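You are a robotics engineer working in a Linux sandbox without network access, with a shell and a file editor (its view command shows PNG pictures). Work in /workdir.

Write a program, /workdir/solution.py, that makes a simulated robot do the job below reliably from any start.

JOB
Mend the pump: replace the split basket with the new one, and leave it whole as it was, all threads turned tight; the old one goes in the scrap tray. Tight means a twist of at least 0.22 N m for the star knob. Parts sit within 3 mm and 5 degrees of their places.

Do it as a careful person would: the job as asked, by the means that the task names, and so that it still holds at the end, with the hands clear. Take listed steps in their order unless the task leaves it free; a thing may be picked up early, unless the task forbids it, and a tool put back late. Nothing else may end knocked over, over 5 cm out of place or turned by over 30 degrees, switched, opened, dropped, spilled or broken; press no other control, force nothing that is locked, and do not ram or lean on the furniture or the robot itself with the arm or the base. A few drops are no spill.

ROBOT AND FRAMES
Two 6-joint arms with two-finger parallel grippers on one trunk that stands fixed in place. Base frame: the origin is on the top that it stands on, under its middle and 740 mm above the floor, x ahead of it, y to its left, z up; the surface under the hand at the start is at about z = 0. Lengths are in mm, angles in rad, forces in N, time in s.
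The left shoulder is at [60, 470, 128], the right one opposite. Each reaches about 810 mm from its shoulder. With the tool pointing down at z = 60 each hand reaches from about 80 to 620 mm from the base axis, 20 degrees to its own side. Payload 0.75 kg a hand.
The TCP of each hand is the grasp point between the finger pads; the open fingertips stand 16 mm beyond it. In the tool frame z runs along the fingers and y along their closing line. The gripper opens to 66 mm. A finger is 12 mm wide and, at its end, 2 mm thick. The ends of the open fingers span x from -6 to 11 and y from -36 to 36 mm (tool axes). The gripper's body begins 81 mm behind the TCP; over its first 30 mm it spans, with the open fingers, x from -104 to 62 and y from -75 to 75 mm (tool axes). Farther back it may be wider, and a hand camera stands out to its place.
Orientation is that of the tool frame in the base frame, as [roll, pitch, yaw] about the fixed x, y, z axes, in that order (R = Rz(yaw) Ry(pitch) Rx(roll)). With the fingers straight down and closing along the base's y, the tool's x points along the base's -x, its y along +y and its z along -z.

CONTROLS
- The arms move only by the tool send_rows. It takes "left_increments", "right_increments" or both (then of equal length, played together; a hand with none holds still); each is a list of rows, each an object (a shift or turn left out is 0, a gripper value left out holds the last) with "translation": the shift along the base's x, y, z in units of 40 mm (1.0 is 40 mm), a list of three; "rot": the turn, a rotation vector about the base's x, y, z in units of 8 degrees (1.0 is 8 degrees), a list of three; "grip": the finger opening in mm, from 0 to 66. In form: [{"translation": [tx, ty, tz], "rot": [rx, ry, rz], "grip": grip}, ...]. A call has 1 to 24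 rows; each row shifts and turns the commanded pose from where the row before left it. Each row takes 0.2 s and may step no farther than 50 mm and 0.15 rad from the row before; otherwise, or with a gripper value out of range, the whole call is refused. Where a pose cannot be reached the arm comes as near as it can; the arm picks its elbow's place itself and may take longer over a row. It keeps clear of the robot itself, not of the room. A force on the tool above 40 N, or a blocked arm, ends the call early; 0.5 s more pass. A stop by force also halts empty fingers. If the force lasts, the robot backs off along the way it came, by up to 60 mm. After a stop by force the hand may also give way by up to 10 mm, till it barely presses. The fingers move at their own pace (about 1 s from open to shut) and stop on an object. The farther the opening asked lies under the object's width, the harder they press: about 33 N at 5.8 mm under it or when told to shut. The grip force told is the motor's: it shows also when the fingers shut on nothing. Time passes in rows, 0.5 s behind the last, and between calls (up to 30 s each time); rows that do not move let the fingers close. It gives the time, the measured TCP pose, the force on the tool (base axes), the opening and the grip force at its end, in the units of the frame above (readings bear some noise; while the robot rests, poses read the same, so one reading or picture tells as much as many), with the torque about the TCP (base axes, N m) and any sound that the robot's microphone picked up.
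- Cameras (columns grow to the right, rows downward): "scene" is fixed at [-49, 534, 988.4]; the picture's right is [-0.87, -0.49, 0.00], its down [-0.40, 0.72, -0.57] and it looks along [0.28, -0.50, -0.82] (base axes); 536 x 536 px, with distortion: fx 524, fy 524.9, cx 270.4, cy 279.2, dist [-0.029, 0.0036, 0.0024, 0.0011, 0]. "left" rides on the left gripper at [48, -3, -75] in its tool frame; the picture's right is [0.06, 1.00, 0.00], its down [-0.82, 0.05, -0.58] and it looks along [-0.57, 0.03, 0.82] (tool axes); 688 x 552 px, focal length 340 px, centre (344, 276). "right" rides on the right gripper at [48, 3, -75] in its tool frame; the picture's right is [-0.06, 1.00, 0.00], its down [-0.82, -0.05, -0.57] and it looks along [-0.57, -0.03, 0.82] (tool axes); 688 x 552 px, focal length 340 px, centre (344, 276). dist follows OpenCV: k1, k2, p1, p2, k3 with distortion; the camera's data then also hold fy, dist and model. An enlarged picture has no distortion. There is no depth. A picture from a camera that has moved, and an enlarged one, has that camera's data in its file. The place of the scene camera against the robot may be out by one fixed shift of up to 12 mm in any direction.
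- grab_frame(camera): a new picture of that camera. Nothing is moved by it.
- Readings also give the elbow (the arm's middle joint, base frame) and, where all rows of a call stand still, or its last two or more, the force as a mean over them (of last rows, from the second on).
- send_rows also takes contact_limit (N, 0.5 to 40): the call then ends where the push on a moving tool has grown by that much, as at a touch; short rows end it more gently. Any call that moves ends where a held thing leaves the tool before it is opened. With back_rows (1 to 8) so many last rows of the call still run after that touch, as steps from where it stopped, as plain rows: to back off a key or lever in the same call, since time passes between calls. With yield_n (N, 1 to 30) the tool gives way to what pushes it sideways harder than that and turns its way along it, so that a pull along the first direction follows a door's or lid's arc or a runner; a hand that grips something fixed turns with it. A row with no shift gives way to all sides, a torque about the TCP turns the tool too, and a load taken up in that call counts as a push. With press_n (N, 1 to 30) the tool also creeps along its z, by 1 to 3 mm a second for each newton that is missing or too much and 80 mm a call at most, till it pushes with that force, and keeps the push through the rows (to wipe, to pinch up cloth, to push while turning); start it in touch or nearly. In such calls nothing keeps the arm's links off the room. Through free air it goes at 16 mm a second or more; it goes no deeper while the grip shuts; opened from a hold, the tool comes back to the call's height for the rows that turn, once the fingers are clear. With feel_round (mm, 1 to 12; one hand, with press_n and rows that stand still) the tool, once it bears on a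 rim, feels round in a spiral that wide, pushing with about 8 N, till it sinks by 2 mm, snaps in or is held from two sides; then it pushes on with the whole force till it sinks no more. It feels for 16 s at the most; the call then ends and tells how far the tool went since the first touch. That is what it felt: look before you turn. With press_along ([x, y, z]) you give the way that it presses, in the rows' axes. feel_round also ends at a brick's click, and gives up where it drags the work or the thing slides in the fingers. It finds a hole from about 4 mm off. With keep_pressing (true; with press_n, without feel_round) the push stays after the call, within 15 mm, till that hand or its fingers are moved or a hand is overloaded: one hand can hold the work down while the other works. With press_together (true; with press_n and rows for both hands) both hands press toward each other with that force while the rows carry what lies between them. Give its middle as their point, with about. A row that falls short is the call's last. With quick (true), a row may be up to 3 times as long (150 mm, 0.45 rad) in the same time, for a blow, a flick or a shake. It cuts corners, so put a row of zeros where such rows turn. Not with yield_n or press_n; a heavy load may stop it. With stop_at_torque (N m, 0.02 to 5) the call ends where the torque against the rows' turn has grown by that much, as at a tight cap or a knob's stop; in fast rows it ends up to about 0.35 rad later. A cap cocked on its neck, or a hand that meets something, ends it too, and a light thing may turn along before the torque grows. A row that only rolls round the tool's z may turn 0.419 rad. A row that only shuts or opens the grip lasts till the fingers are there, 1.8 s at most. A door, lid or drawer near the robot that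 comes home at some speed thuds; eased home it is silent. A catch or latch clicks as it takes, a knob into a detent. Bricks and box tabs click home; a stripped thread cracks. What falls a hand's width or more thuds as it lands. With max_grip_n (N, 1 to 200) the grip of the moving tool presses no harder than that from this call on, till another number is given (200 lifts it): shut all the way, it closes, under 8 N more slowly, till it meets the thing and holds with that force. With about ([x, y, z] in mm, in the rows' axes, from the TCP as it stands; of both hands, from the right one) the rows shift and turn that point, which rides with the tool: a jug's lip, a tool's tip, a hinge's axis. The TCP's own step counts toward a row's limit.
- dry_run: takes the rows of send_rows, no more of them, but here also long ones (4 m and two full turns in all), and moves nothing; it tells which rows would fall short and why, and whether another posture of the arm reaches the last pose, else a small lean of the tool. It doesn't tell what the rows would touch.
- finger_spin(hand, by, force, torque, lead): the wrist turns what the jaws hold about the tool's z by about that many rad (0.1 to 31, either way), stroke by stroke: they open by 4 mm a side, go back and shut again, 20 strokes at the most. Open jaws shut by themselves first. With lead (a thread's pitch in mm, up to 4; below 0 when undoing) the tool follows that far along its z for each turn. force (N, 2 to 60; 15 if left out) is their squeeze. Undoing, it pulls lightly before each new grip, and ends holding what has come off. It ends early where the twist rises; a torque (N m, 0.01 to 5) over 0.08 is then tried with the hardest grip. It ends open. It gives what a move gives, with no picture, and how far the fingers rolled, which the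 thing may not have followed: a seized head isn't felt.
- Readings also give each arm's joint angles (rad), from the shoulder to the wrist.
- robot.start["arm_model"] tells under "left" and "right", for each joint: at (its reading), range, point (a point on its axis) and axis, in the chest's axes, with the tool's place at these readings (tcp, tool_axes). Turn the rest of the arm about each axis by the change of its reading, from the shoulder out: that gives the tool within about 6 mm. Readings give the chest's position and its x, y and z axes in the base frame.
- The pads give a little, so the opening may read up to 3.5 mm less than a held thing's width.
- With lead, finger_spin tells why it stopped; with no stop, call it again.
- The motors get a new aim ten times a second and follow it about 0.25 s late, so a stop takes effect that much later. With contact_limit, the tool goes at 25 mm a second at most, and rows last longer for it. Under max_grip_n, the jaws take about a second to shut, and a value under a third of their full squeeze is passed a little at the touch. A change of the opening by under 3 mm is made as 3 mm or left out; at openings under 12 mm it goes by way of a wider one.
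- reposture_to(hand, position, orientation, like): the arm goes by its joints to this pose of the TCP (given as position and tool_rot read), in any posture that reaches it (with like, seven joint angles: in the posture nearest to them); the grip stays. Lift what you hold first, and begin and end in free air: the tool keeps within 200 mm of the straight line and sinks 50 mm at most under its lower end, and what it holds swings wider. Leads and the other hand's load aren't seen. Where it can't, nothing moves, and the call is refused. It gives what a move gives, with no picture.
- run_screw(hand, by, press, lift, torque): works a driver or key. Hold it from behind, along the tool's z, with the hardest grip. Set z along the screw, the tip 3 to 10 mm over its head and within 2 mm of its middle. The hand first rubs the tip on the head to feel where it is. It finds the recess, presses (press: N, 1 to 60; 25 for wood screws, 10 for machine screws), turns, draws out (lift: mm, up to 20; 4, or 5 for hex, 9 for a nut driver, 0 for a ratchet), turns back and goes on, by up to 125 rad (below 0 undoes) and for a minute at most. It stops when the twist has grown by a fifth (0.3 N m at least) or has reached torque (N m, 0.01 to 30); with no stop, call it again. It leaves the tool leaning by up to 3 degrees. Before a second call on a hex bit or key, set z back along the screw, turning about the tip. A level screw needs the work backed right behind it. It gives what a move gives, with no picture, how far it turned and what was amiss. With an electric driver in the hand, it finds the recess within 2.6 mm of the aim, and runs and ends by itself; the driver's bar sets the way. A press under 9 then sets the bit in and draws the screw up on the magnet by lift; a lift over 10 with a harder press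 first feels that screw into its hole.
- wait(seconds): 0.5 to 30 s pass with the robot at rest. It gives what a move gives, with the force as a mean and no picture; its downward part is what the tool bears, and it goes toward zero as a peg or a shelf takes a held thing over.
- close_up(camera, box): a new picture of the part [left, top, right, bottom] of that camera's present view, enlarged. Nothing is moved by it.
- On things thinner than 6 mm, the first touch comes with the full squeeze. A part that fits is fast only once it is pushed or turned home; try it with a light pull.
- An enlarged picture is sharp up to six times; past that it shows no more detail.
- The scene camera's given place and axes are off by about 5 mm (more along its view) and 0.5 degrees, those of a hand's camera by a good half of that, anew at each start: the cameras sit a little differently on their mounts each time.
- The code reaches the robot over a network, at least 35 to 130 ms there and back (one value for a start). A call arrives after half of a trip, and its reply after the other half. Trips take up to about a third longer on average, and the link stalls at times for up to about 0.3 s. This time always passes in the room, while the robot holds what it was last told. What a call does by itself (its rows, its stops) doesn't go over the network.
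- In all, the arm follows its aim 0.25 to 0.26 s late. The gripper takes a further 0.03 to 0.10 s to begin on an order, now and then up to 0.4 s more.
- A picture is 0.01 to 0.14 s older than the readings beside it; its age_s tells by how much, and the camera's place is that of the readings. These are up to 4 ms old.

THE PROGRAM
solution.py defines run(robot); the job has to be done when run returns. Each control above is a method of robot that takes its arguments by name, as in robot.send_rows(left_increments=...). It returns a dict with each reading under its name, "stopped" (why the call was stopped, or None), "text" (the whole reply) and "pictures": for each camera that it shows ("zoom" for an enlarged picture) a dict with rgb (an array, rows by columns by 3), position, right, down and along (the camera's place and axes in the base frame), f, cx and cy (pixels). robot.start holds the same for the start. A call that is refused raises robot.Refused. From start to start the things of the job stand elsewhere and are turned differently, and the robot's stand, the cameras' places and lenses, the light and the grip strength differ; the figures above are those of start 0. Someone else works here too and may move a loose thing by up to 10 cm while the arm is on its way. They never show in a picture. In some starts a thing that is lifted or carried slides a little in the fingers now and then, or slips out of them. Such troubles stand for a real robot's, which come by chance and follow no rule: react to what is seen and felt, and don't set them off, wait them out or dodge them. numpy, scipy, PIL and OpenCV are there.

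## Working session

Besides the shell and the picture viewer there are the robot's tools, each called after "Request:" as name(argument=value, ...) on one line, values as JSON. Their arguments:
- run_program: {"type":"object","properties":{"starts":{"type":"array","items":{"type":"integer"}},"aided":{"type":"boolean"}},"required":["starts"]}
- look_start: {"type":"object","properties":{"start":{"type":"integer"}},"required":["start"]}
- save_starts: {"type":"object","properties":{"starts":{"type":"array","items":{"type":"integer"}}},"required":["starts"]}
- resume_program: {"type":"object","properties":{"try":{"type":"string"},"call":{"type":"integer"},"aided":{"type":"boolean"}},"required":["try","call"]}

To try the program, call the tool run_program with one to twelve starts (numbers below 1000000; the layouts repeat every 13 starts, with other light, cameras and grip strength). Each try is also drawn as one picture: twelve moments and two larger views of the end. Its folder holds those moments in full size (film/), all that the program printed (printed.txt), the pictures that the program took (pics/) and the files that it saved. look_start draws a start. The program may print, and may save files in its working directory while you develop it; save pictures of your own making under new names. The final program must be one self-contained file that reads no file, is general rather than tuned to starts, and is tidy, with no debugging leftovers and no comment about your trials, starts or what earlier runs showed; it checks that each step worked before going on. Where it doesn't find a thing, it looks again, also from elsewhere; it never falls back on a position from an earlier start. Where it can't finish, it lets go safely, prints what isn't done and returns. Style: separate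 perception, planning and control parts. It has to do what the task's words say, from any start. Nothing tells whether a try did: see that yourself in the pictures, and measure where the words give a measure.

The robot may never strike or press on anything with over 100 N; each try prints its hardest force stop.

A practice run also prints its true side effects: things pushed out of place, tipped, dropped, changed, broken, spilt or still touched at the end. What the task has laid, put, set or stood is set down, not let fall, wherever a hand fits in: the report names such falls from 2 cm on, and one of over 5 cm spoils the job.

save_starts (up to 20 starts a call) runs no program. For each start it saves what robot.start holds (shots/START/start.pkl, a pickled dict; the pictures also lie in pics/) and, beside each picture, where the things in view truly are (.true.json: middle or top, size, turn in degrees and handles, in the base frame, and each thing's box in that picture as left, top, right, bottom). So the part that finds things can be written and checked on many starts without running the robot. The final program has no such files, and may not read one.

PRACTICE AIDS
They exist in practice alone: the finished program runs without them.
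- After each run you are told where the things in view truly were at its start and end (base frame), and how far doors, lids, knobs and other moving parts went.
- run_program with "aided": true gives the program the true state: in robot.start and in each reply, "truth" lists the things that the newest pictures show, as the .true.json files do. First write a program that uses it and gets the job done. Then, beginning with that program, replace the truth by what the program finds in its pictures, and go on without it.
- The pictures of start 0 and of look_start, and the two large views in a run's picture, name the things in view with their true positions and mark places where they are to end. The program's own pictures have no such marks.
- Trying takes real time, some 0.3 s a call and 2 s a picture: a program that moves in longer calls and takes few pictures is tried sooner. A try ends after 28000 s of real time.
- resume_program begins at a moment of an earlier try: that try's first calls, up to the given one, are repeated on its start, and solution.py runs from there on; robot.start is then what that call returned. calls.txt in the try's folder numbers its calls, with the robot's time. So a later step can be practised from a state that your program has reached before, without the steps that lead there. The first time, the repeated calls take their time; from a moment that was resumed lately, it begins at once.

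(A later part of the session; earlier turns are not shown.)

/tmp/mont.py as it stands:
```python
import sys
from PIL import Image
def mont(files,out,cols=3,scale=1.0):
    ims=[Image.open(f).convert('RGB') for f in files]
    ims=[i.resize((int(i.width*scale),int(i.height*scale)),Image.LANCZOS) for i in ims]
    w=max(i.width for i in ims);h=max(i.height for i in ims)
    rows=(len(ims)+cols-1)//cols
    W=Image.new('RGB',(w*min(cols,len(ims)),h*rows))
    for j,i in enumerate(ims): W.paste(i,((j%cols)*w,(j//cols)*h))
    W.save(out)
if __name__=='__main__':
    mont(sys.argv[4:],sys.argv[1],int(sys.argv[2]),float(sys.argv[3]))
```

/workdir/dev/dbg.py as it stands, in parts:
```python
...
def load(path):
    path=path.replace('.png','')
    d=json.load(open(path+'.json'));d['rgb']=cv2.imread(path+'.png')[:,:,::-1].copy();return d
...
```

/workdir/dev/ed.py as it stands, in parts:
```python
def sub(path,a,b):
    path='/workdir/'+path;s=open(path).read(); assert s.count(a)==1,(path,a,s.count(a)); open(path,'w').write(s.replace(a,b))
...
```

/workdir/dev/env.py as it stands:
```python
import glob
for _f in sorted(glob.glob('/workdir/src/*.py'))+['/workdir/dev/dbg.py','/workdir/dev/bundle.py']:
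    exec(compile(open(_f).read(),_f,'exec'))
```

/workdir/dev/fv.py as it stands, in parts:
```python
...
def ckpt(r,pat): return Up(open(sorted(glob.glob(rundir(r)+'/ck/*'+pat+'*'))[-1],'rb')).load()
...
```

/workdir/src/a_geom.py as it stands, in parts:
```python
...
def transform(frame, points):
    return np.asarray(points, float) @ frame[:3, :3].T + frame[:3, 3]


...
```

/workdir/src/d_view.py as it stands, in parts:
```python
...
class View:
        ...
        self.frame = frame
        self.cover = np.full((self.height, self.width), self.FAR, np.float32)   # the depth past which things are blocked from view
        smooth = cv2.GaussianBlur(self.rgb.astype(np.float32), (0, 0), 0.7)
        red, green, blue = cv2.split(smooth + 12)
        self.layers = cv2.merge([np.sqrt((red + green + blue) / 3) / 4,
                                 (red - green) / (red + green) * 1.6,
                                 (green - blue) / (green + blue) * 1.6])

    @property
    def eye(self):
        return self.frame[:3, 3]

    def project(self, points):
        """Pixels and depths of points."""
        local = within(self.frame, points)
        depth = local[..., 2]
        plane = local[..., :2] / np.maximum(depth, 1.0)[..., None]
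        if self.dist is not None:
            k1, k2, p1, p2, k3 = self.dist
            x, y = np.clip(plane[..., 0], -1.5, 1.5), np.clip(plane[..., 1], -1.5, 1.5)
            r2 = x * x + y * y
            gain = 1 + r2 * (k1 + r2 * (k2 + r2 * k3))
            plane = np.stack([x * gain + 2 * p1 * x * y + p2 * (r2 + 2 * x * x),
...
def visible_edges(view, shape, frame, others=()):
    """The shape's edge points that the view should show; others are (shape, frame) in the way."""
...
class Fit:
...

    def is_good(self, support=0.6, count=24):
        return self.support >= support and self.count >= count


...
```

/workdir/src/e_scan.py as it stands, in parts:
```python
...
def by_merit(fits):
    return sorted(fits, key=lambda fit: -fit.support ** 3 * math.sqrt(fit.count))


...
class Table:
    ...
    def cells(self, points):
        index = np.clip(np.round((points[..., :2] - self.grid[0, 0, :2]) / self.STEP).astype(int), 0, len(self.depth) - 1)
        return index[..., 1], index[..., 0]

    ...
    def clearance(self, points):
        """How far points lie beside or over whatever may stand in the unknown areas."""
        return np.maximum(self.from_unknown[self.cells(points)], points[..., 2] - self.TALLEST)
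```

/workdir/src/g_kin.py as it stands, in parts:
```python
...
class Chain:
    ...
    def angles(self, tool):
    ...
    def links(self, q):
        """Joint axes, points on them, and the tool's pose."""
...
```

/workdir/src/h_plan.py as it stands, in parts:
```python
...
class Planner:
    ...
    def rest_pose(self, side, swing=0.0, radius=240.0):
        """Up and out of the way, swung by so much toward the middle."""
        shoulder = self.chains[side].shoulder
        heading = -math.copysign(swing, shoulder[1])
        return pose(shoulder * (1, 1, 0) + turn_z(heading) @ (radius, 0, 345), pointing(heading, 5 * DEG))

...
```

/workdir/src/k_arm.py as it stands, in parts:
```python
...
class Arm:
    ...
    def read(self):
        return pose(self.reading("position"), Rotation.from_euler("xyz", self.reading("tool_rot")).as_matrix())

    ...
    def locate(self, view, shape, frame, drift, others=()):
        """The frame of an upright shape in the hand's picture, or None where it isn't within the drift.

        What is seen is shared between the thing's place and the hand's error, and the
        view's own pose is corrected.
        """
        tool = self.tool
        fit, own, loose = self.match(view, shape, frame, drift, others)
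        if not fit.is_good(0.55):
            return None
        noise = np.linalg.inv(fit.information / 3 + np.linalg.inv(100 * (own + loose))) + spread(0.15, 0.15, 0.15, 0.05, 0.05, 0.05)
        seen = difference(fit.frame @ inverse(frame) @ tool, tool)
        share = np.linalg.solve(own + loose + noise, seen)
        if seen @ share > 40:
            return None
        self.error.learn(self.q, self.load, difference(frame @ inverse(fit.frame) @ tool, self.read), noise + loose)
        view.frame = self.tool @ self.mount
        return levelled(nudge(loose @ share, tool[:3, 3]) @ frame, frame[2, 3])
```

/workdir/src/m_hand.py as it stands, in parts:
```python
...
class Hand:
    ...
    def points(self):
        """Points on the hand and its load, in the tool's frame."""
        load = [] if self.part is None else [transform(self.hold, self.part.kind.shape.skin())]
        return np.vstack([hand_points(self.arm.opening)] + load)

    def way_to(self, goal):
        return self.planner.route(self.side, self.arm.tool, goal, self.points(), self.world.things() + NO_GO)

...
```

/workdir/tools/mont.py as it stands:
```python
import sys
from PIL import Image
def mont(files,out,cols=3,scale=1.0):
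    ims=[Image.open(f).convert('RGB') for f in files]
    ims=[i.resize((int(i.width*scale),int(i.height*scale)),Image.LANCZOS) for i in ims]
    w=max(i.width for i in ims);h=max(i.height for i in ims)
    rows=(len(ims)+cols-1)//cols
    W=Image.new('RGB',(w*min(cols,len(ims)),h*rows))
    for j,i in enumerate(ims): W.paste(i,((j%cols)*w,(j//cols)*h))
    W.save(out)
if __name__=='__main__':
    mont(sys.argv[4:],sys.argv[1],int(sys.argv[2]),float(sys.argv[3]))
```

```bash
cd /workdir && awk '$1>=356 && $1<=375' runs/030_start102/notes.txt | cut -c1-190; cat dev/fv.py; cat dev/ed.py
```

```text
 361     lowered -0.1 p [299.5  97.7 228.3] [-0.5  0.5 -0.1 -0.4 -0.2  0.1] F [2.1, -3.0, 6.7] tw 0.00 w 25.4 32.9
 365     swept left 1 p [293.6 113.1 338.2] [-0.3  2.6  3.3 -0.4 -0.4  0.1] F [-0.5, 0.9, -0.6] tw 0.01 w 42.4 0.1
 366      match left (1.5, 0.5) 0.49/282 [ 0.1 -0.1 -0.1  0.   0.   0.1] pic 96
 366     ->  None err [-3.  -4.4  1.  -1.7  0.5 -0.9]
 366      match left (12, 5) 0.50/282 [ 0.1 -0.  -0.1  0.   0.   0.1] pic 96
 366     ->  None err [-3.  -4.4  1.  -1.7  0.5 -0.9]
 366     fit part 1.00/100 [-0.2  1.1 -0.3 -0.3  0.3 -0.1] pic 96
 366    on pump True
 366   seated True [  0.9  -0.6 209.   89.9   0. ]
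 366   clamp bar believed [ 301.3   99.8  216.  -134.6    0. ] true [([302.0, 103.0, 216.0], -134.0, 0)]
 366  ===== star knob seat t 744.5 real 838
 367    plan left tilt 0 cost 15 None
 367    # find pump
 368     swept left 1 p [273.4 141.3 371.4] [-1.1  1.   1.2 -0.3 -0.3 -0. ] F [-1.9, 2.8, -4.1] tw 0.03 w 42.4 0.0
 369      match left (1.5, 0.5) 0.90/258 [-0.1 -0.  -0.2  0.   0.   0.1] pic 98
 369     ->  [301.4  98.7   0.  135.6   0. ] err [-3.1 -4.4  1.2 -1.7  0.5 -1. ]
 369    pump [301.4  98.7   0.  135.6   0. ] true [([303.0, 102.0, 184.0], 135.0, 0)] [([250.0, 153.0, 117.0], 136.0, 0)]
 369    # find star knob
 370     swept left 1 p [378.3 273.5 225.5] [-1.4  0.5  3.1 -0.1 -0.4 -0. ] F [1.1, 0.3, 0.5] tw 0.02 w 42.4 0.1
 371      match left (12, 5) 0.84/91 [-1.1  0.9  0.5 -0.  -0.  -0.2] pic 99
 371     ->  [ 399.5  261.1    0.  -145.8    0. ] err [-0.9 -5.3  0.2 -1.9 -0.  -0.3]
 371    star knob believed [ 399.5  261.1   13.4 -145.8    0. ] true [([399.0, 484.0, 15.0], -87.0, 0), ([399.0, 265.0, 15.0], -146.0, 0)]
 371    plan left tilt 0 cost 15 None
 371    # take left
 371     # reach left
 373       swept left 2 p [399.6 261.3  62.6] [ 0.   0.2  1.6 -0.1 -0.1 -0.1] F [0.7, -0.3, -0.4] tw -0.03 w 55.4 0.1
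 374        match left (4, 2) 0.90/87 [ 0.3 -0.6  0.2  0.   0.   0.2] pic 100
 374       ->  [ 399.8  260.5    0.  -145.7    0. ] err [-0.5 -5.4 -0.1 -1.7 -0.1  0.4]
 374      star knob believed [ 399.8  260.5   13.4 -145.7    0. ] true [([399.0, 265.0, 15.0], -146.0, 0)]
 374      settled p [399.5 261.3  62.5] [-0.3  0.9  1.5 -0.1 -0.1 -0.1] F [0.7, -0.3, -0.4] tw -0.03 w 55.4 0.1
exec(open('/workdir/dev/env.py').read())
import sys
G=globals()
class Up(pickle.Unpickler):
    def persistent_load(s,k): return None if k=='@robot' else G[k]
def rundir(r): return sorted(glob.glob(f'/workdir/runs/*{r}*'))[-1] if not str(r).startswith('/') else r
def fits(r): return Up(open(rundir(r)+'/fits.pkl','rb')).load()
def ckpt(r,pat): return Up(open(sorted(glob.glob(rundir(r)+'/ck/*'+pat+'*'))[-1],'rb')).load()
def pics(r): return [p for p in sorted(glob.glob(rundir(r)+'/pics/*.png')) if not os.path.basename(p).startswith('000')]
def fview(r,f):
    v=View(load(pics(r)[f[1]-1]),f[3]);v.cover*=1-np.unpackbits(f[4])[:v.cover.size].reshape(v.cover.shape);return v
def fdraw(r,f,scale=1,which=7,gain=1.3):
    v=fview(r,f);im=draw(v,[(f[5],f[which],f[10])],scale,gain);cv2.putText(im,f'{f[0]} p{f[1]} {f[2]} {f[8]:.2f}/{f[9]}',(5,20),0,.7,(255,255,0),2);return im
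if __name__=='__main__':
    r=sys.argv[1];F=fits(r);want=[int(a) for a in sys.argv[2:]]
    sheet([fdraw(r,f) for f in F if f[1] in want],cols=3,scale=1 if len(want)<3 else .75)
def sub(path,a,b):
    path='/workdir/'+path;s=open(path).read(); assert s.count(a)==1,(path,a,s.count(a)); open(path,'w').write(s.replace(a,b))
def cut(path,a,b,new):
    path='/workdir/'+path;s=open(path).read(); assert s.count(a)==1,(path,a,s.count(a));i=s.index(a);j=s.index(b,i+1) if b else len(s);open(path,'w').write(s[:i]+new+s[j:])
```

```bash
cd /workdir && cp -r src bak/src_030 && python3 - <<'E'
exec(open('dev/ed.py').read())
sub('src/d_view.py','''    def is_good(self, support=0.6, count=24):
''','''    @property
    def merit(self):
        """High where the match is unlikely to be one by chance."""
        return self.support ** 3 * math.sqrt(self.count)

    def is_good(self, support=0.6, count=24):
''')
sub('src/e_scan.py','key=lambda fit: -fit.support ** 3 * math.sqrt(fit.count))','key=lambda fit: -fit.merit)')
sub('src/k_arm.py','''        if not fit.is_good(0.55):
            return None
        noise''','''        if not fit.is_good(0.55) or fit.merit < 1.9 or len(visible_edges(view, shape, frame, others)) < 20:
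            return None
        noise''')
E
grep -n "leaflet" runs/030_start99/notes.txt | head; ls runs/030_start99 runs/030_start99/pics | head -30; cat runs/030_start99/printed.txt
```

```text
130: 137        WATCH leaflet [463. 339. 133.] -> [420. 416. 133.] -91.0 0
runs/030_start99:
calls.txt
ck
drives.pkl
film
film.png
fits.pkl
log.pkl
notes.txt
pics
printed.txt
solution.py

runs/030_start99/pics:
000_left.json
000_left.png
000_right.json
000_right.png
000_scene.json
000_scene.png
003_left.json
003_left.png
008_right.json
008_right.png
011_scene.json
011_scene.png
014_left.json
014_left.png
018_right.json
018_right.png
real 2254 steps left 0
```

```bash
cd /workdir && ls runs/030_start99/pics/*scene.png | xargs -n1 basename | tr '\n' ' '; awk '$1>=125 && $1<=142' runs/030_start99/notes.txt | cut -c1-150; P=runs/030_start99/pics; python3 tools/mont.py /tmp/m.png 3 0.9 $(ls $P/*scene.png | sed -n '8p;10p;12p;14p;16p;20p')
```

```text
000_scene.png 011_scene.png 020_scene.png 021_scene.png 026_scene.png 029_scene.png 032_scene.png 035_scene.png 038_scene.png 040_scene.png 154_scene.png 167_scene.png 253_scene.png 266_scene.png 284_scene.png 296_scene.png 312_scene.png 325_scene.png 344_scene.png 358_scene.png 377_scene.png 394_scene.png 408_scene.png 422_scene.png 438_scene.png 460_scene.png 475_scene.png 594_scene.png 608_scene.png 775_scene.png  131     lowered 0.9 p [498.6  20.   24.6] [ 0.3 -1.6  0.9 -0.4 -0.   0.1] F [-2.0, 1.5, 0.5] tw -0.02 w 37.7 25.8
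 134      WATCH star knob [345.   3. 237.] -> [488.   8.  15.] -31.0 0
 135      match left (4, 2) 0.91/88 [-0.5  0.1  0.6 -0.1  0.  -0.2] pic 28
 135     ->  [499.9  18.4   0.  -29.3   0. ] err [ 5.9  0.9  0.7  2.4 -4.2 -3.1]
 135    star knob believed [499.9  18.4  13.4 -29.3   0. ] true [([177.0, 3.0, 237.0], -90.0, 0), ([488.0, 8.0, 15.0], -31.0, 0)]
 135  ===== star knob table t 396.2 real 507
 136    plan right tilt 6 cost 19 None
 136    # find pump
 137        WATCH leaflet [463. 339. 133.] -> [420. 416. 133.] -91.0 0
 137        WATCH scrap tray [250. 235.  18.] -> [240. 238.  18.] -91.0 0
 138      swept left 2 p [297.5 467.4 346.8] [-2.5 -2.5  1.8 -0.2 -0.7 -0.1] F [-0.3, 0.5, 0.1] tw -0.01 w 55.6 0.0
 139     swept right 1 p [240.4 -62.5 360.7] [ 0.5  0.5  1.8  0.2 -0.  -0.2] F [1.3, 0.9, 1.7] tw -0.02 w 66.0 0.0
 140      match right (1.5, 0.5) 0.90/321 [ 0.5  0.3  0.1 -0.1 -0.3 -0. ] pic 30
 140     ->  [271.2   8.9   0.  -89.    0. ] err [11.2  2.8 -1.5 -0.3  0.5  1.3]
 140    pump [271.2   8.9   0.  -89.    0. ] true [([261.0, 3.0, 184.0], -90.0, 0)] [([261.0, -70.0, 117.0], -90.0, 0)]
 140    plan right tilt 6 cost 19 None
 140    # take right
 140     # reach right
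 142       swept right 1 p [183.3   0.7 289.9] [-2.8 -2.6  6.2  0.3  0.1  0. ] F [-2.5, -6.9, -4.8] tw -0.02 w 55.9 0.1
```

View /tmp/m.png

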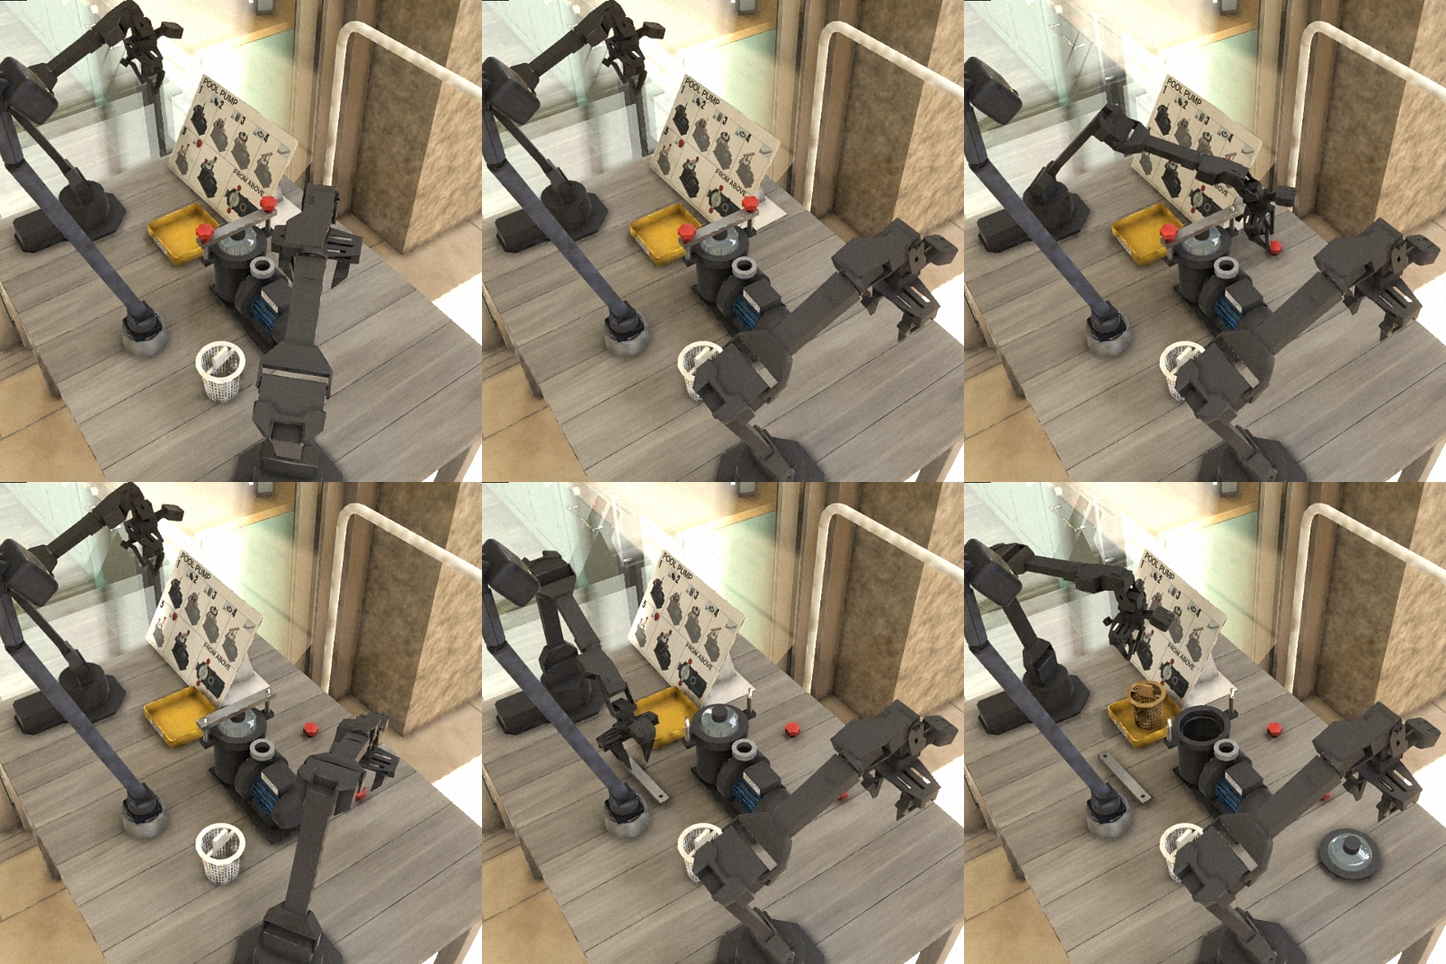

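```bash
cd /workdir && cat src/*.py > solution.py && python3 -c "import solution" && head -30 solution.py
```

```text
import math
from collections import namedtuple
from contextlib import suppress
from dataclasses import dataclass, field
from functools import lru_cache

import cv2
import numpy as np
from scipy.sparse.csgraph import dijkstra
from scipy.spatial.transform import Rotation

# =============================================================================
# Geometry.  Poses are 4 x 4 matrices; lengths are in mm, angles in rad.
# =============================================================================

DEG, TURN = math.pi / 180, 2 * math.pi
UP = np.array([0.0, 0.0, 1.0])


def rotation(vector):
    return Rotation.from_rotvec(vector).as_matrix()


def rotation_vector(matrix):
    return Rotation.from_matrix(matrix).as_rotvec()


def turn_y(angle):
    c, s = math.cos(angle), math.sin(angle)
    return np.array([[c, 0, s], [0, 1, 0], [-s, 0, c]])
```

Request:
run_program(starts=[104,105,106,107,108,109,110,111,112,113,114,115])

```text
start 104: the program ran to its end; ended at 1570 s after 685 calls; force stops 0; side effects: none; picture: runs/031_start104/film.png
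truly, at the start (base frame, mm): pool pump middle [240.0, -79.0, 117.0], turned -102.0 degrees; new basket middle [305.0, -381.0, 64.0], turned -6.0 degrees; strainer lid middle [255.0, -8.0, 184.0], turned -102.0 degrees; clamp bar middle [255.0, -8.0, 216.0], turned -12.0 degrees; star knob middle [173.0, 10.0, 237.0], turned -102.0 degrees; star knob middle [337.0, -25.0, 237.0], turned -102.0 degrees; split basket middle [255.0, -8.0, 117.0], turned -102.0 degrees; scrap tray top [300.0, 235.0, 4.0], turned -90.0 degrees; garden sliding door middle [467.0, 813.0, 394.0], slid to 1250.0 (shut 0.0, open 1250.0); scrap tray middle [300.0, 235.0, 18.0], turned -90.0 degrees; leaflet middle [529.0, 191.0, 133.0], turned -92.0 degrees
truly, at the end (base frame, mm): pool pump middle [239.0, -79.0, 117.0], turned -102.0 degrees; new basket middle [254.0, -7.0, 117.0], turned 79.0 degrees; strainer lid middle [254.0, -8.0, 184.0], turned -102.0 degrees; clamp bar middle [254.0, -6.0, 216.0], turned -12.0 degrees; star knob middle [172.0, 10.0, 237.0], turned -68.0 degrees; star knob middle [337.0, -25.0, 237.0], turned -109.0 degrees; split basket middle [301.0, 235.0, 68.0], turned -43.0 degrees; garden sliding door middle [467.0, 813.0, 394.0], slid to 1250.0 (shut 0.0, open 1250.0); scrap tray middle [300.0, 235.0, 18.0], turned -90.0 degrees; leaflet middle [529.0, 191.0, 133.0], turned -92.0 degrees
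truly, parts that move: garden sliding door slides from 0 (shut) to 1250 (open) mm: 1250 at the start, 1250 to 1250 on the way, 1250 at the end

start 105: the program ran to its end; ended at 1050 s after 579 calls; force stops 0; side effects: none; picture: runs/031_start105/film.png
truly, at the start (base frame, mm): pool pump middle [179.0, 27.0, 117.0], turned -92.0 degrees; new basket middle [367.0, -331.0, 64.0], turned -114.0 degrees; strainer lid middle [183.0, 100.0, 184.0], turned -92.0 degrees; clamp bar middle [183.0, 100.0, 216.0], turned -2.0 degrees; star knob middle [99.0, 103.0, 237.0], turned -92.0 degrees; star knob middle [266.0, 96.0, 237.0], turned -92.0 degrees; split basket middle [183.0, 100.0, 117.0], turned -92.0 degrees; scrap tray top [420.0, -12.0, 4.0], turned 120.0 degrees; scrap tray middle [420.0, -12.0, 18.0], turned 120.0 degrees
truly, at the end (base frame, mm): pool pump middle [179.0, 27.0, 117.0], turned -93.0 degrees; new basket middle [183.0, 99.0, 117.0], turned -93.0 degrees; strainer lid middle [182.0, 99.0, 184.0], turned -93.0 degrees; clamp bar middle [182.0, 100.0, 216.0], turned -3.0 degrees; star knob middle [99.0, 104.0, 237.0], turned -64.0 degrees; star knob middle [266.0, 96.0, 237.0], turned -46.0 degrees; split basket middle [420.0, -14.0, 68.0], turned -54.0 degrees; scrap tray top [420.0, -12.0, 4.0], turned 120.0 degrees; garden sliding door middle [567.0, 763.0, 394.0], slid to 1250.0 (shut 0.0, open 1250.0)
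truly, parts that move: garden sliding door slides from 0 (shut) to 1250 (open) mm: 1250 at the start, 1250 to 1250 on the way, 1250 at the end

start 106: the program ran to its end; ended at 2047 s after 832 calls; force stops 0; side effects: none; picture: runs/031_start106/film.png
truly, at the start (base frame, mm): pool pump middle [328.0, -125.0, 117.0], turned -146.0 degrees; new basket middle [264.0, -365.0, 64.0], turned 88.0 degrees; strainer lid middle [388.0, -84.0, 184.0], turned -146.0 degrees; clamp bar middle [388.0, -84.0, 216.0], turned -56.0 degrees; star knob middle [341.0, -14.0, 237.0], turned -146.0 degrees; star knob middle [436.0, -153.0, 237.0], turned -146.0 degrees; split basket middle [388.0, -84.0, 117.0], turned -146.0 degrees; scrap tray top [400.0, 185.0, 4.0], turned -90.0 degrees; garden sliding door middle [567.0, 763.0, 394.0], slid to 1250.0 (shut 0.0, open 1250.0); leaflet middle [612.0, 310.0, 133.0], turned -91.0 degrees; scrap tray middle [400.0, 185.0, 18.0], turned -90.0 degrees
truly, at the end (base frame, mm): pool pump middle [329.0, -128.0, 117.0], turned -147.0 degrees; new basket middle [390.0, -89.0, 117.0], turned 33.0 degrees; strainer lid middle [390.0, -88.0, 184.0], turned -147.0 degrees; clamp bar middle [389.0, -88.0, 216.0], turned -57.0 degrees; star knob middle [344.0, -18.0, 237.0], turned -59.0 degrees; star knob middle [436.0, -159.0, 237.0], turned -81.0 degrees; split basket middle [403.0, 186.0, 68.0], turned -71.0 degrees; scrap tray top [400.0, 185.0, 4.0], turned -90.0 degrees; garden sliding door middle [567.0, 763.0, 394.0], slid to 1250.0 (shut 0.0, open 1250.0); leaflet middle [612.0, 310.0, 133.0], turned -91.0 degrees
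truly, parts that move: garden sliding door slides from 0 (shut) to 1250 (open) mm: 1250 at the start, 1250 to 1250 on the way, 1250 at the end

start 107: the program ran to its end; ended at 1418 s after 658 calls; force stops 0; side effects: none; picture: runs/031_start107/film.png
truly, at the start (base frame, mm): pool pump middle [199.0, -110.0, 117.0], turned -98.0 degrees; new basket middle [459.0, -138.0, 64.0], turned 78.0 degrees; strainer lid middle [209.0, -38.0, 184.0], turned -98.0 degrees; clamp bar middle [209.0, -38.0, 216.0], turned -8.0 degrees; star knob middle [126.0, -27.0, 237.0], turned -98.0 degrees; star knob middle [292.0, -49.0, 237.0], turned -98.0 degrees; split basket middle [209.0, -38.0, 117.0], turned -98.0 degrees; scrap tray top [431.0, 130.0, 4.0], turned 73.0 degrees; leaflet middle [644.0, 360.0, 133.0], turned -91.0 degrees
truly, at the end (base frame, mm): pool pump middle [200.0, -111.0, 117.0], turned -97.0 degrees; new basket middle [210.0, -38.0, 117.0], turned 82.0 degrees; strainer lid middle [210.0, -39.0, 184.0], turned -98.0 degrees; clamp bar middle [208.0, -39.0, 216.0], turned -8.0 degrees; star knob middle [126.0, -28.0, 237.0], turned -74.0 degrees; star knob middle [292.0, -49.0, 237.0], turned -67.0 degrees; split basket middle [433.0, 130.0, 68.0], turned -43.0 degrees; leaflet middle [644.0, 360.0, 133.0], turned -91.0 degrees

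start 108: the program ran to its end; ended at 1392 s after 605 calls; force stops 0; side effects: none; picture: runs/031_start108/film.png
truly, at the start (base frame, mm): pool pump middle [236.0, -118.0, 117.0], turned -82.0 degrees; new basket middle [340.0, -390.0, 64.0], turned -94.0 degrees; strainer lid middle [226.0, -46.0, 184.0], turned -82.0 degrees; clamp bar middle [226.0, -46.0, 216.0], turned 8.0 degrees; star knob middle [143.0, -57.0, 237.0], turned -82.0 degrees; star knob middle [310.0, -35.0, 237.0], turned -82.0 degrees; split basket middle [226.0, -46.0, 117.0], turned -82.0 degrees; scrap tray top [400.0, 185.0, 4.0], turned -90.0 degrees; garden sliding door middle [567.0, 763.0, 394.0], slid to 1250.0 (shut 0.0, open 1250.0); leaflet middle [617.0, 316.0, 133.0], turned -88.0 degrees; scrap tray middle [400.0, 185.0, 18.0], turned -90.0 degrees
truly, at the end (base frame, mm): pool pump middle [235.0, -119.0, 117.0], turned -81.0 degrees; new basket middle [223.0, -46.0, 117.0], turned 99.0 degrees; strainer lid middle [223.0, -46.0, 184.0], turned -81.0 degrees; clamp bar middle [223.0, -46.0, 216.0], turned 8.0 degrees; star knob middle [141.0, -59.0, 237.0], turned -71.0 degrees; star knob middle [307.0, -34.0, 237.0], turned -40.0 degrees; split basket middle [403.0, 186.0, 68.0], turned -40.0 degrees; garden sliding door middle [567.0, 763.0, 394.0], slid to 1250.0 (shut 0.0, open 1250.0); leaflet middle [617.0, 316.0, 133.0], turned -88.0 degrees
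truly, parts that move: garden sliding door slides from 0 (shut) to 1250 (open) mm: 1250 at the start, 1250 to 1250 on the way, 1250 at the end

start 109: the program ran to its end; ended at 1469 s after 660 calls; force stops 0; side effects: none; picture: runs/031_start109/film.png
truly, at the start (base frame, mm): pool pump middle [191.0, -97.0, 117.0], turned -85.0 degrees; new basket middle [431.0, -334.0, 64.0], turned -77.0 degrees; strainer lid middle [184.0, -24.0, 184.0], turned -85.0 degrees; clamp bar middle [184.0, -24.0, 216.0], turned 5.0 degrees; star knob middle [101.0, -32.0, 237.0], turned -85.0 degrees; star knob middle [268.0, -16.0, 237.0], turned -85.0 degrees; split basket middle [184.0, -24.0, 117.0], turned -85.0 degrees; scrap tray top [400.0, 185.0, 4.0], turned -90.0 degrees; garden sliding door middle [567.0, 763.0, 394.0], slid to 1250.0 (shut 0.0, open 1250.0); scrap tray middle [400.0, 185.0, 18.0], turned -90.0 degrees
truly, at the end (base frame, mm): pool pump middle [189.0, -98.0, 117.0], turned -84.0 degrees; new basket middle [181.0, -25.0, 117.0], turned 96.0 degrees; strainer lid middle [181.0, -26.0, 184.0], turned -83.0 degrees; clamp bar middle [181.0, -25.0, 216.0], turned 6.0 degrees; star knob middle [98.0, -35.0, 237.0], turned 135.0 degrees; star knob middle [265.0, -17.0, 237.0], turned -114.0 degrees; split basket middle [403.0, 185.0, 68.0], turned -40.0 degrees; scrap tray top [400.0, 185.0, 4.0], turned -90.0 degrees; garden sliding door middle [567.0, 763.0, 394.0], slid to 1250.0 (shut 0.0, open 1250.0)
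truly, parts that move: garden sliding door slides from 0 (shut) to 1250 (open) mm: 1250 at the start, 1250 to 1250 on the way, 1250 at the end

start 110: the program ran to its end; ended at 645 s after 250 calls; force stops 0; side effects: none; picture: runs/031_start110/film.png
truly, at the start (base frame, mm): pool pump middle [272.0, -103.0, 117.0], turned -85.0 degrees; new basket middle [339.0, -468.0, 64.0], turned -84.0 degrees; strainer lid middle [265.0, -30.0, 184.0], turned -85.0 degrees; clamp bar middle [265.0, -30.0, 216.0], turned 5.0 degrees; star knob middle [182.0, -38.0, 237.0], turned -85.0 degrees; star knob middle [349.0, -22.0, 237.0], turned -85.0 degrees; split basket middle [265.0, -30.0, 117.0], turned -85.0 degrees; scrap tray top [400.0, 185.0, 4.0], turned -90.0 degrees; garden sliding door middle [567.0, 763.0, 394.0], slid to 1250.0 (shut 0.0, open 1250.0); scrap tray middle [400.0, 185.0, 18.0], turned -90.0 degrees
truly, at the end (base frame, mm): pool pump middle [272.0, -103.0, 117.0], turned -84.0 degrees; new basket middle [339.0, -468.0, 64.0], turned -84.0 degrees; strainer lid middle [265.0, -30.0, 184.0], turned -84.0 degrees; clamp bar middle [305.0, 138.0, 7.0], turned -82.0 degrees; star knob middle [401.0, -340.0, 15.0], turned -114.0 degrees; star knob middle [144.0, 100.0, 15.0], turned -25.0 degrees; split basket middle [265.0, -30.0, 117.0], turned -84.0 degrees; scrap tray top [411.0, 204.0, 4.0], turned -97.0 degrees; garden sliding door middle [567.0, 763.0, 394.0], slid to 1250.0 (shut 0.0, open 1250.0); scrap tray middle [411.0, 204.0, 18.0], turned -97.0 degrees
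truly, parts that move: garden sliding door slides from 0 (shut) to 1250 (open) mm: 1250 at the start, 1250 to 1250 on the way, 1250 at the end
Stopped: no hand can bring the clamp bar to the table.
Not done: clamp bar to the table; strainer lid to the table; split basket to the tray; new basket to the seat; strainer lid to the seat; clamp bar to the seat; star knob to the seat; star knob to the seat.

start 111: the program ran to its end; ended at 1433 s after 636 calls; force stops 0; side effects: none; picture: runs/031_start111/film.png
truly, at the start (base frame, mm): pool pump middle [278.0, -112.0, 117.0], turned -39.0 degrees; new basket middle [382.0, -446.0, 64.0], turned 80.0 degrees; strainer lid middle [222.0, -66.0, 184.0], turned -39.0 degrees; clamp bar middle [222.0, -66.0, 216.0], turned 51.0 degrees; star knob middle [169.0, -131.0, 237.0], turned -39.0 degrees; star knob middle [275.0, -1.0, 237.0], turned -39.0 degrees; split basket middle [222.0, -66.0, 117.0], turned -39.0 degrees; scrap tray top [400.0, 185.0, 4.0], turned -90.0 degrees; garden sliding door middle [567.0, 763.0, 394.0], slid to 1250.0 (shut 0.0, open 1250.0); scrap tray middle [400.0, 185.0, 18.0], turned -90.0 degrees
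truly, at the end (base frame, mm): pool pump middle [278.0, -112.0, 117.0], turned -39.0 degrees; new basket middle [222.0, -66.0, 117.0], turned -37.0 degrees; strainer lid middle [221.0, -67.0, 184.0], turned -39.0 degrees; clamp bar middle [220.0, -66.0, 216.0], turned 51.0 degrees; star knob middle [168.0, -132.0, 237.0], turned 69.0 degrees; star knob middle [274.0, -1.0, 237.0], turned -42.0 degrees; split basket middle [400.0, 186.0, 68.0], turned -69.0 degrees; scrap tray top [400.0, 185.0, 4.0], turned -90.0 degrees; garden sliding door middle [567.0, 763.0, 394.0], slid to 1250.0 (shut 0.0, open 1250.0)
truly, parts that move: garden sliding door slides from 0 (shut) to 1250 (open) mm: 1250 at the start, 1250 to 1250 on the way, 1250 at the end

start 112: the program ran to its end; ended at 1861 s after 762 calls; force stops 0; side effects: none; picture: runs/031_start112/film.png
truly, at the start (base frame, mm): pool pump middle [261.0, -70.0, 117.0], turned -90.0 degrees; new basket middle [76.0, -212.0, 64.0], turned 17.0 degrees; strainer lid middle [261.0, 3.0, 184.0], turned -90.0 degrees; clamp bar middle [261.0, 3.0, 216.0], turned 0.0 degrees; star knob middle [177.0, 3.0, 237.0], turned -90.0 degrees; star knob middle [345.0, 3.0, 237.0], turned -90.0 degrees; split basket middle [261.0, 3.0, 117.0], turned -90.0 degrees; scrap tray top [250.0, 235.0, 4.0], turned -90.0 degrees; leaflet middle [463.0, 339.0, 133.0], turned -87.0 degrees; garden sliding door middle [417.0, 813.0, 394.0], slid to 1250.0 (shut 0.0, open 1250.0); scrap tray middle [250.0, 235.0, 18.0], turned -90.0 degrees
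truly, at the end (base frame, mm): pool pump middle [261.0, -70.0, 117.0], turned -90.0 degrees; new basket middle [260.0, 3.0, 117.0], turned -89.0 degrees; strainer lid middle [261.0, 4.0, 184.0], turned -90.0 degrees; clamp bar middle [259.0, 3.0, 216.0], turned 1.0 degrees; star knob middle [176.0, 2.0, 237.0], turned -85.0 degrees; star knob middle [344.0, 3.0, 237.0], turned -26.0 degrees; split basket middle [242.0, 236.0, 68.0], turned -52.0 degrees; leaflet middle [422.0, 408.0, 133.0], turned -91.0 degrees; garden sliding door middle [417.0, 813.0, 394.0], slid to 1250.0 (shut 0.0, open 1250.0); scrap tray middle [241.0, 237.0, 18.0], turned -91.0 degrees
truly, parts that move: garden sliding door slides from 0 (shut) to 1250 (open) mm: 1250 at the start, 1250 to 1250 on the way, 1250 at the end

start 113: the program ran to its end; ended at 962 s after 516 calls; force stops 0; side effects: none; picture: runs/031_start113/film.png
truly, at the start (base frame, mm): pool pump middle [186.0, 13.0, 117.0], turned -88.0 degrees; new basket middle [383.0, -212.0, 64.0], turned -4.0 degrees; strainer lid middle [184.0, 86.0, 184.0], turned -88.0 degrees; clamp bar middle [184.0, 86.0, 216.0], turned 2.0 degrees; star knob middle [100.0, 83.0, 237.0], turned -88.0 degrees; star knob middle [268.0, 88.0, 237.0], turned -88.0 degrees; split basket middle [184.0, 86.0, 117.0], turned -88.0 degrees; scrap tray top [400.0, 285.0, 4.0], turned -90.0 degrees; scrap tray middle [400.0, 285.0, 18.0], turned -90.0 degrees
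truly, at the end (base frame, mm): pool pump middle [186.0, 13.0, 117.0], turned -89.0 degrees; new basket middle [184.0, 86.0, 117.0], turned 91.0 degrees; strainer lid middle [184.0, 86.0, 184.0], turned -91.0 degrees; clamp bar middle [183.0, 86.0, 216.0], turned 1.0 degrees; star knob middle [100.0, 84.0, 237.0], turned -77.0 degrees; star knob middle [268.0, 88.0, 237.0], turned -44.0 degrees; split basket middle [401.0, 285.0, 68.0], turned -28.0 degrees; scrap tray top [400.0, 285.0, 4.0], turned -90.0 degrees; scrap tray middle [400.0, 285.0, 18.0], turned -90.0 degrees
truly, parts that move: garden sliding door slides from 0 (shut) to 1250 (open) mm: 1250 at the start, 1250 to 1250 on the way, 1250 at the end

start 114: the program ran to its end; ended at 1312 s after 606 calls; force stops 0; side effects: none; picture: runs/031_start114/film.png
truly, at the start (base frame, mm): pool pump middle [237.0, -148.0, 117.0], turned -63.0 degrees; new basket middle [296.0, -483.0, 64.0], turned -90.0 degrees; strainer lid middle [204.0, -83.0, 184.0], turned -63.0 degrees; clamp bar middle [204.0, -83.0, 216.0], turned 27.0 degrees; star knob middle [129.0, -121.0, 237.0], turned -63.0 degrees; star knob middle [280.0, -46.0, 237.0], turned -63.0 degrees; split basket middle [204.0, -83.0, 117.0], turned -63.0 degrees; scrap tray top [400.0, 185.0, 4.0], turned -90.0 degrees; garden sliding door middle [567.0, 763.0, 394.0], slid to 1250.0 (shut 0.0, open 1250.0); scrap tray middle [400.0, 185.0, 18.0], turned -90.0 degrees; leaflet middle [624.0, 262.0, 133.0], turned -86.0 degrees
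truly, at the end (base frame, mm): pool pump middle [236.0, -149.0, 117.0], turned -63.0 degrees; new basket middle [203.0, -84.0, 117.0], turned 117.0 degrees; strainer lid middle [203.0, -84.0, 184.0], turned -63.0 degrees; clamp bar middle [202.0, -85.0, 216.0], turned 27.0 degrees; star knob middle [128.0, -122.0, 237.0], turned -68.0 degrees; star knob middle [278.0, -46.0, 237.0], turned -22.0 degrees; split basket middle [400.0, 184.0, 68.0], turned -40.0 degrees; scrap tray middle [400.0, 185.0, 18.0], turned -90.0 degrees
truly, parts that move: garden sliding door slides from 0 (shut) to 1250 (open) mm: 1250 at the start, 1250 to 1250 on the way, 1250 at the end

start 115: the program ran to its end; ended at 1143 s after 615 calls; force stops 0; side effects: none; picture: runs/031_start115/film.png
truly, at the start (base frame, mm): pool pump middle [250.0, 153.0, 117.0], turned 135.0 degrees; new basket middle [-44.0, 135.0, 64.0], turned -27.0 degrees; strainer lid middle [302.0, 102.0, 184.0], turned 135.0 degrees; clamp bar middle [302.0, 102.0, 216.0], turned -135.0 degrees; star knob middle [361.0, 161.0, 237.0], turned 135.0 degrees; star knob middle [243.0, 42.0, 237.0], turned 135.0 degrees; split basket middle [302.0, 102.0, 117.0], turned 135.0 degrees; scrap tray top [0.0, -185.0, 4.0], turned 90.0 degrees
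truly, at the end (base frame, mm): pool pump middle [250.0, 154.0, 117.0], turned 136.0 degrees; new basket middle [303.0, 103.0, 117.0], turned -44.0 degrees; strainer lid middle [303.0, 102.0, 184.0], turned 135.0 degrees; clamp bar middle [302.0, 102.0, 216.0], turned -135.0 degrees; star knob middle [361.0, 163.0, 237.0], turned 127.0 degrees; star knob middle [243.0, 43.0, 237.0], turned -128.0 degrees; split basket middle [-2.0, -186.0, 68.0], turned -78.0 degrees
```

```bash
cd /workdir && grep -l "WATCH leaflet" runs/*/notes.txt; cat > /tmp/lf.py <<'E'
exec(open('/workdir/dev/fv.py').read().split("if __name__")[0])
log=pickle.load(open('/workdir/runs/030_start99/log.pkl','rb'))
for n,name,k,r in log:
    if 133<=n<=139:
        T=r.get('truth');T=T['things'] if isinstance(T,dict) else T
        print(n,name,r.get('t'),r.get('left_position'),r.get('left_force'),r.get('stopped'),[ (t['name'],t.get('centre'),t.get('size'),t['yaw']) for t in (T or []) if t['name']=='leaflet'], [a for a in r if 'sound' in a or 'heard' in a])
        if n in(137,138): print(r['text'][-400:])
job=ckpt('030_start99','0135')[1];h=job.hands['left'];arm=h.arm
print(arm.tool[:3,3]);route=h.way_to(job.planner.rest_pose('left'))
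qs=[arm.q]+[arm.chain.angles(p) for p in route]
for p in route:print('via',p[:3,3])
pts=h.points()
for a,b in zip(qs,qs[1:]):
    for q in np.linspace(a,b,8):
        _,j,tool=arm.chain.links(q);c=transform(tool,pts);print(tool[:3,3],'clear %.0f'%job.world.table.clearance(c).min(),'fore %.0f'%job.world.table.clearance(np.linspace(j[2],j[3],7)).min(),'elbow',j[2],'wrist',j[3])
t=job.world.table
im=np.zeros(t.bare.shape+(3,),np.uint8);im[t.bare]=(0,160,0);im[t.from_unknown<0]=(0,0,200)
for x,y in [(463,339),(261,3),(250,235),(499,18),(60,470)]:
    r,c=t.cells(np.array([x,y,0.]));cv2.circle(im,(int(c),int(r)),3,(255,255,255),-1)
cv2.imwrite('/tmp/m.png',cv2.resize(im.transpose(1,0,2)[::-1,::-1],None,fx=2.5,fy=2.5,interpolation=0))
E
python3 /tmp/lf.py
```

```text
runs/021_start21/notes.txt
runs/030_start99/notes.txt
133 send_rows 394.2 [492.7, 19.4, 24.0] [-3.6, 2.7, -0.6] None [('leaflet', [463.0, 339.0, 133.0], [420.0, 193.0, 265.0], -87.0)] []
134 send_rows 396.2 [482.6, 28.7, 53.4] [0.2, -0.9, -0.9] None [('leaflet', [463.0, 339.0, 133.0], [420.0, 193.0, 265.0], -87.0)] []
135 grab_frame None None None None [('leaflet', [463.0, 339.0, 133.0], [420.0, 193.0, 265.0], -87.0)] []
136 grab_frame None None None None [('leaflet', [463.0, 339.0, 133.0], [420.0, 193.0, 265.0], -87.0)] []
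137 send_rows 404.4 [293.9, 454.4, 345.7] [3.1, -0.2, 3.9] None [('leaflet', [420.0, 416.0, 133.0], [420.0, 193.0, 265.0], -91.0)] []
3.13, 0.094, 3.121]
right_force: [0.5, -0.5, 0.7]
right_torque: [-0.01, 0.02, 0.0]
right_gripper_width: 66.0
right_finger_force: 0.0
right_joint angles: [0.009, -0.405, 0.0, 1.571, -0.016, 1.881, 0.024]
right_elbow: [-3.0, -471.0, 427.0]
left joints allow a turn about the tool's z of: [2.967, -2.967]
chest position: [0.0, -0.1, 127.9]
chest axes: [[1.0, 0.0, 0.0], [0.0, 1.0, 0.0], [0.0, 0.0, 1.0]]
138 send_rows 405.6 [293.9, 456.2, 345.3] [-0.3, 0.5, 0.1] None [('leaflet', [420.0, 416.0, 133.0], [420.0, 193.0, 265.0], -91.0)] []
13, 0.094, 3.121]
right_force: [-0.2, -0.3, -0.1]
right_torque: [0.0, -0.02, 0.03]
right_gripper_width: 66.0
right_finger_force: 0.0
right_joint angles: [0.009, -0.405, 0.0, 1.571, -0.016, 1.881, 0.024]
right_elbow: [-3.0, -471.0, 427.0]
left joints allow a turn about the tool's z of: [2.967, -2.967]
chest position: [0.0, -0.1, 127.9]
chest axes: [[1.0, 0.0, 0.0], [0.0, 1.0, 0.0], [0.0, 0.0, 1.0]]
139 send_rows 410.1 [294.0, 456.1, 344.9] [-0.9, 0.9, 0.3] None [('leaflet', [420.0, 416.0, 133.0], [420.0, 193.0, 265.0], -91.0)] []
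[488.55  29.65  54.08]
via [300.  369.9 415. ]
via [300.  469.9 345. ]
[482.6  28.7  53.4] clear -29 fore -4 elbow [230.64 297.44 314.21] wrist [434.55  91.35 236.95]
[486.44  70.47 119.99] clear -44 fore 31 elbow [218.83 325.35 345.73] wrist [438.79 125.16 306.16]
[480.6  117.61 183.32] clear -54 fore 97 elbow [201.48 354.07 373.13] wrist [433.64 164.   371.91]
[464.56 168.37 242.28] clear -54 fore 127 elbow [178.85 382.57 395.89] wrist [418.77 206.28 433.04]
[438.13 220.87 295.82] clear 0 fore 159 elbow [151.37 409.86 413.59] wrist [394.17 250.31 488.5 ]
[401.49 273.2  342.99] clear 48 fore 158 elbow [119.66 435.02 425.89] wrist [360.16 294.43 537.32]
[355.15 323.48 382.96] clear 89 fore 158 elbow [ 84.5  457.25 432.55] wrist [317.34 337.01 578.68]
[300.  369.9 415. ] clear 121 fore 158 elbow [ 46.81 475.86 433.45] wrist [266.63 376.55 611.89]
[300.  369.9 415. ] clear 121 fore 158 elbow [ 46.81 475.86 433.45] wrist [266.63 376.55 611.89]
[303.46 384.35 405.79] clear 113 fore 158 elbow [ 41.1  477.09 433.13] wrist [272.19 389.13 603.08]
[305.76 398.92 396.3 ] clear 103 fore 158 elbow [ 35.22 477.65 432.69] wrist [276.7  402.13 593.96]
[306.9  413.5  386.54] clear 94 fore 157 elbow [ 29.24 477.51 432.15] wrist [280.13 415.45 584.54]
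[306.88 427.99 376.52] clear 84 fore 156 elbow [ 23.21 476.67 431.5 ] wrist [282.45 428.99 574.82]
[305.7  442.29 366.25] clear 74 fore 156 elbow [ 17.2  475.11 430.74] wrist [283.64 442.65 564.83]
[303.4  456.29 355.74] clear 65 fore 155 elbow [ 11.28 472.86 429.88] wrist [283.68 456.32 554.57]
[300.  469.9 345. ] clear 55 fore 154 elbow [  5.52 469.9  428.9 ] wrist [282.59 469.9  544.05]
```

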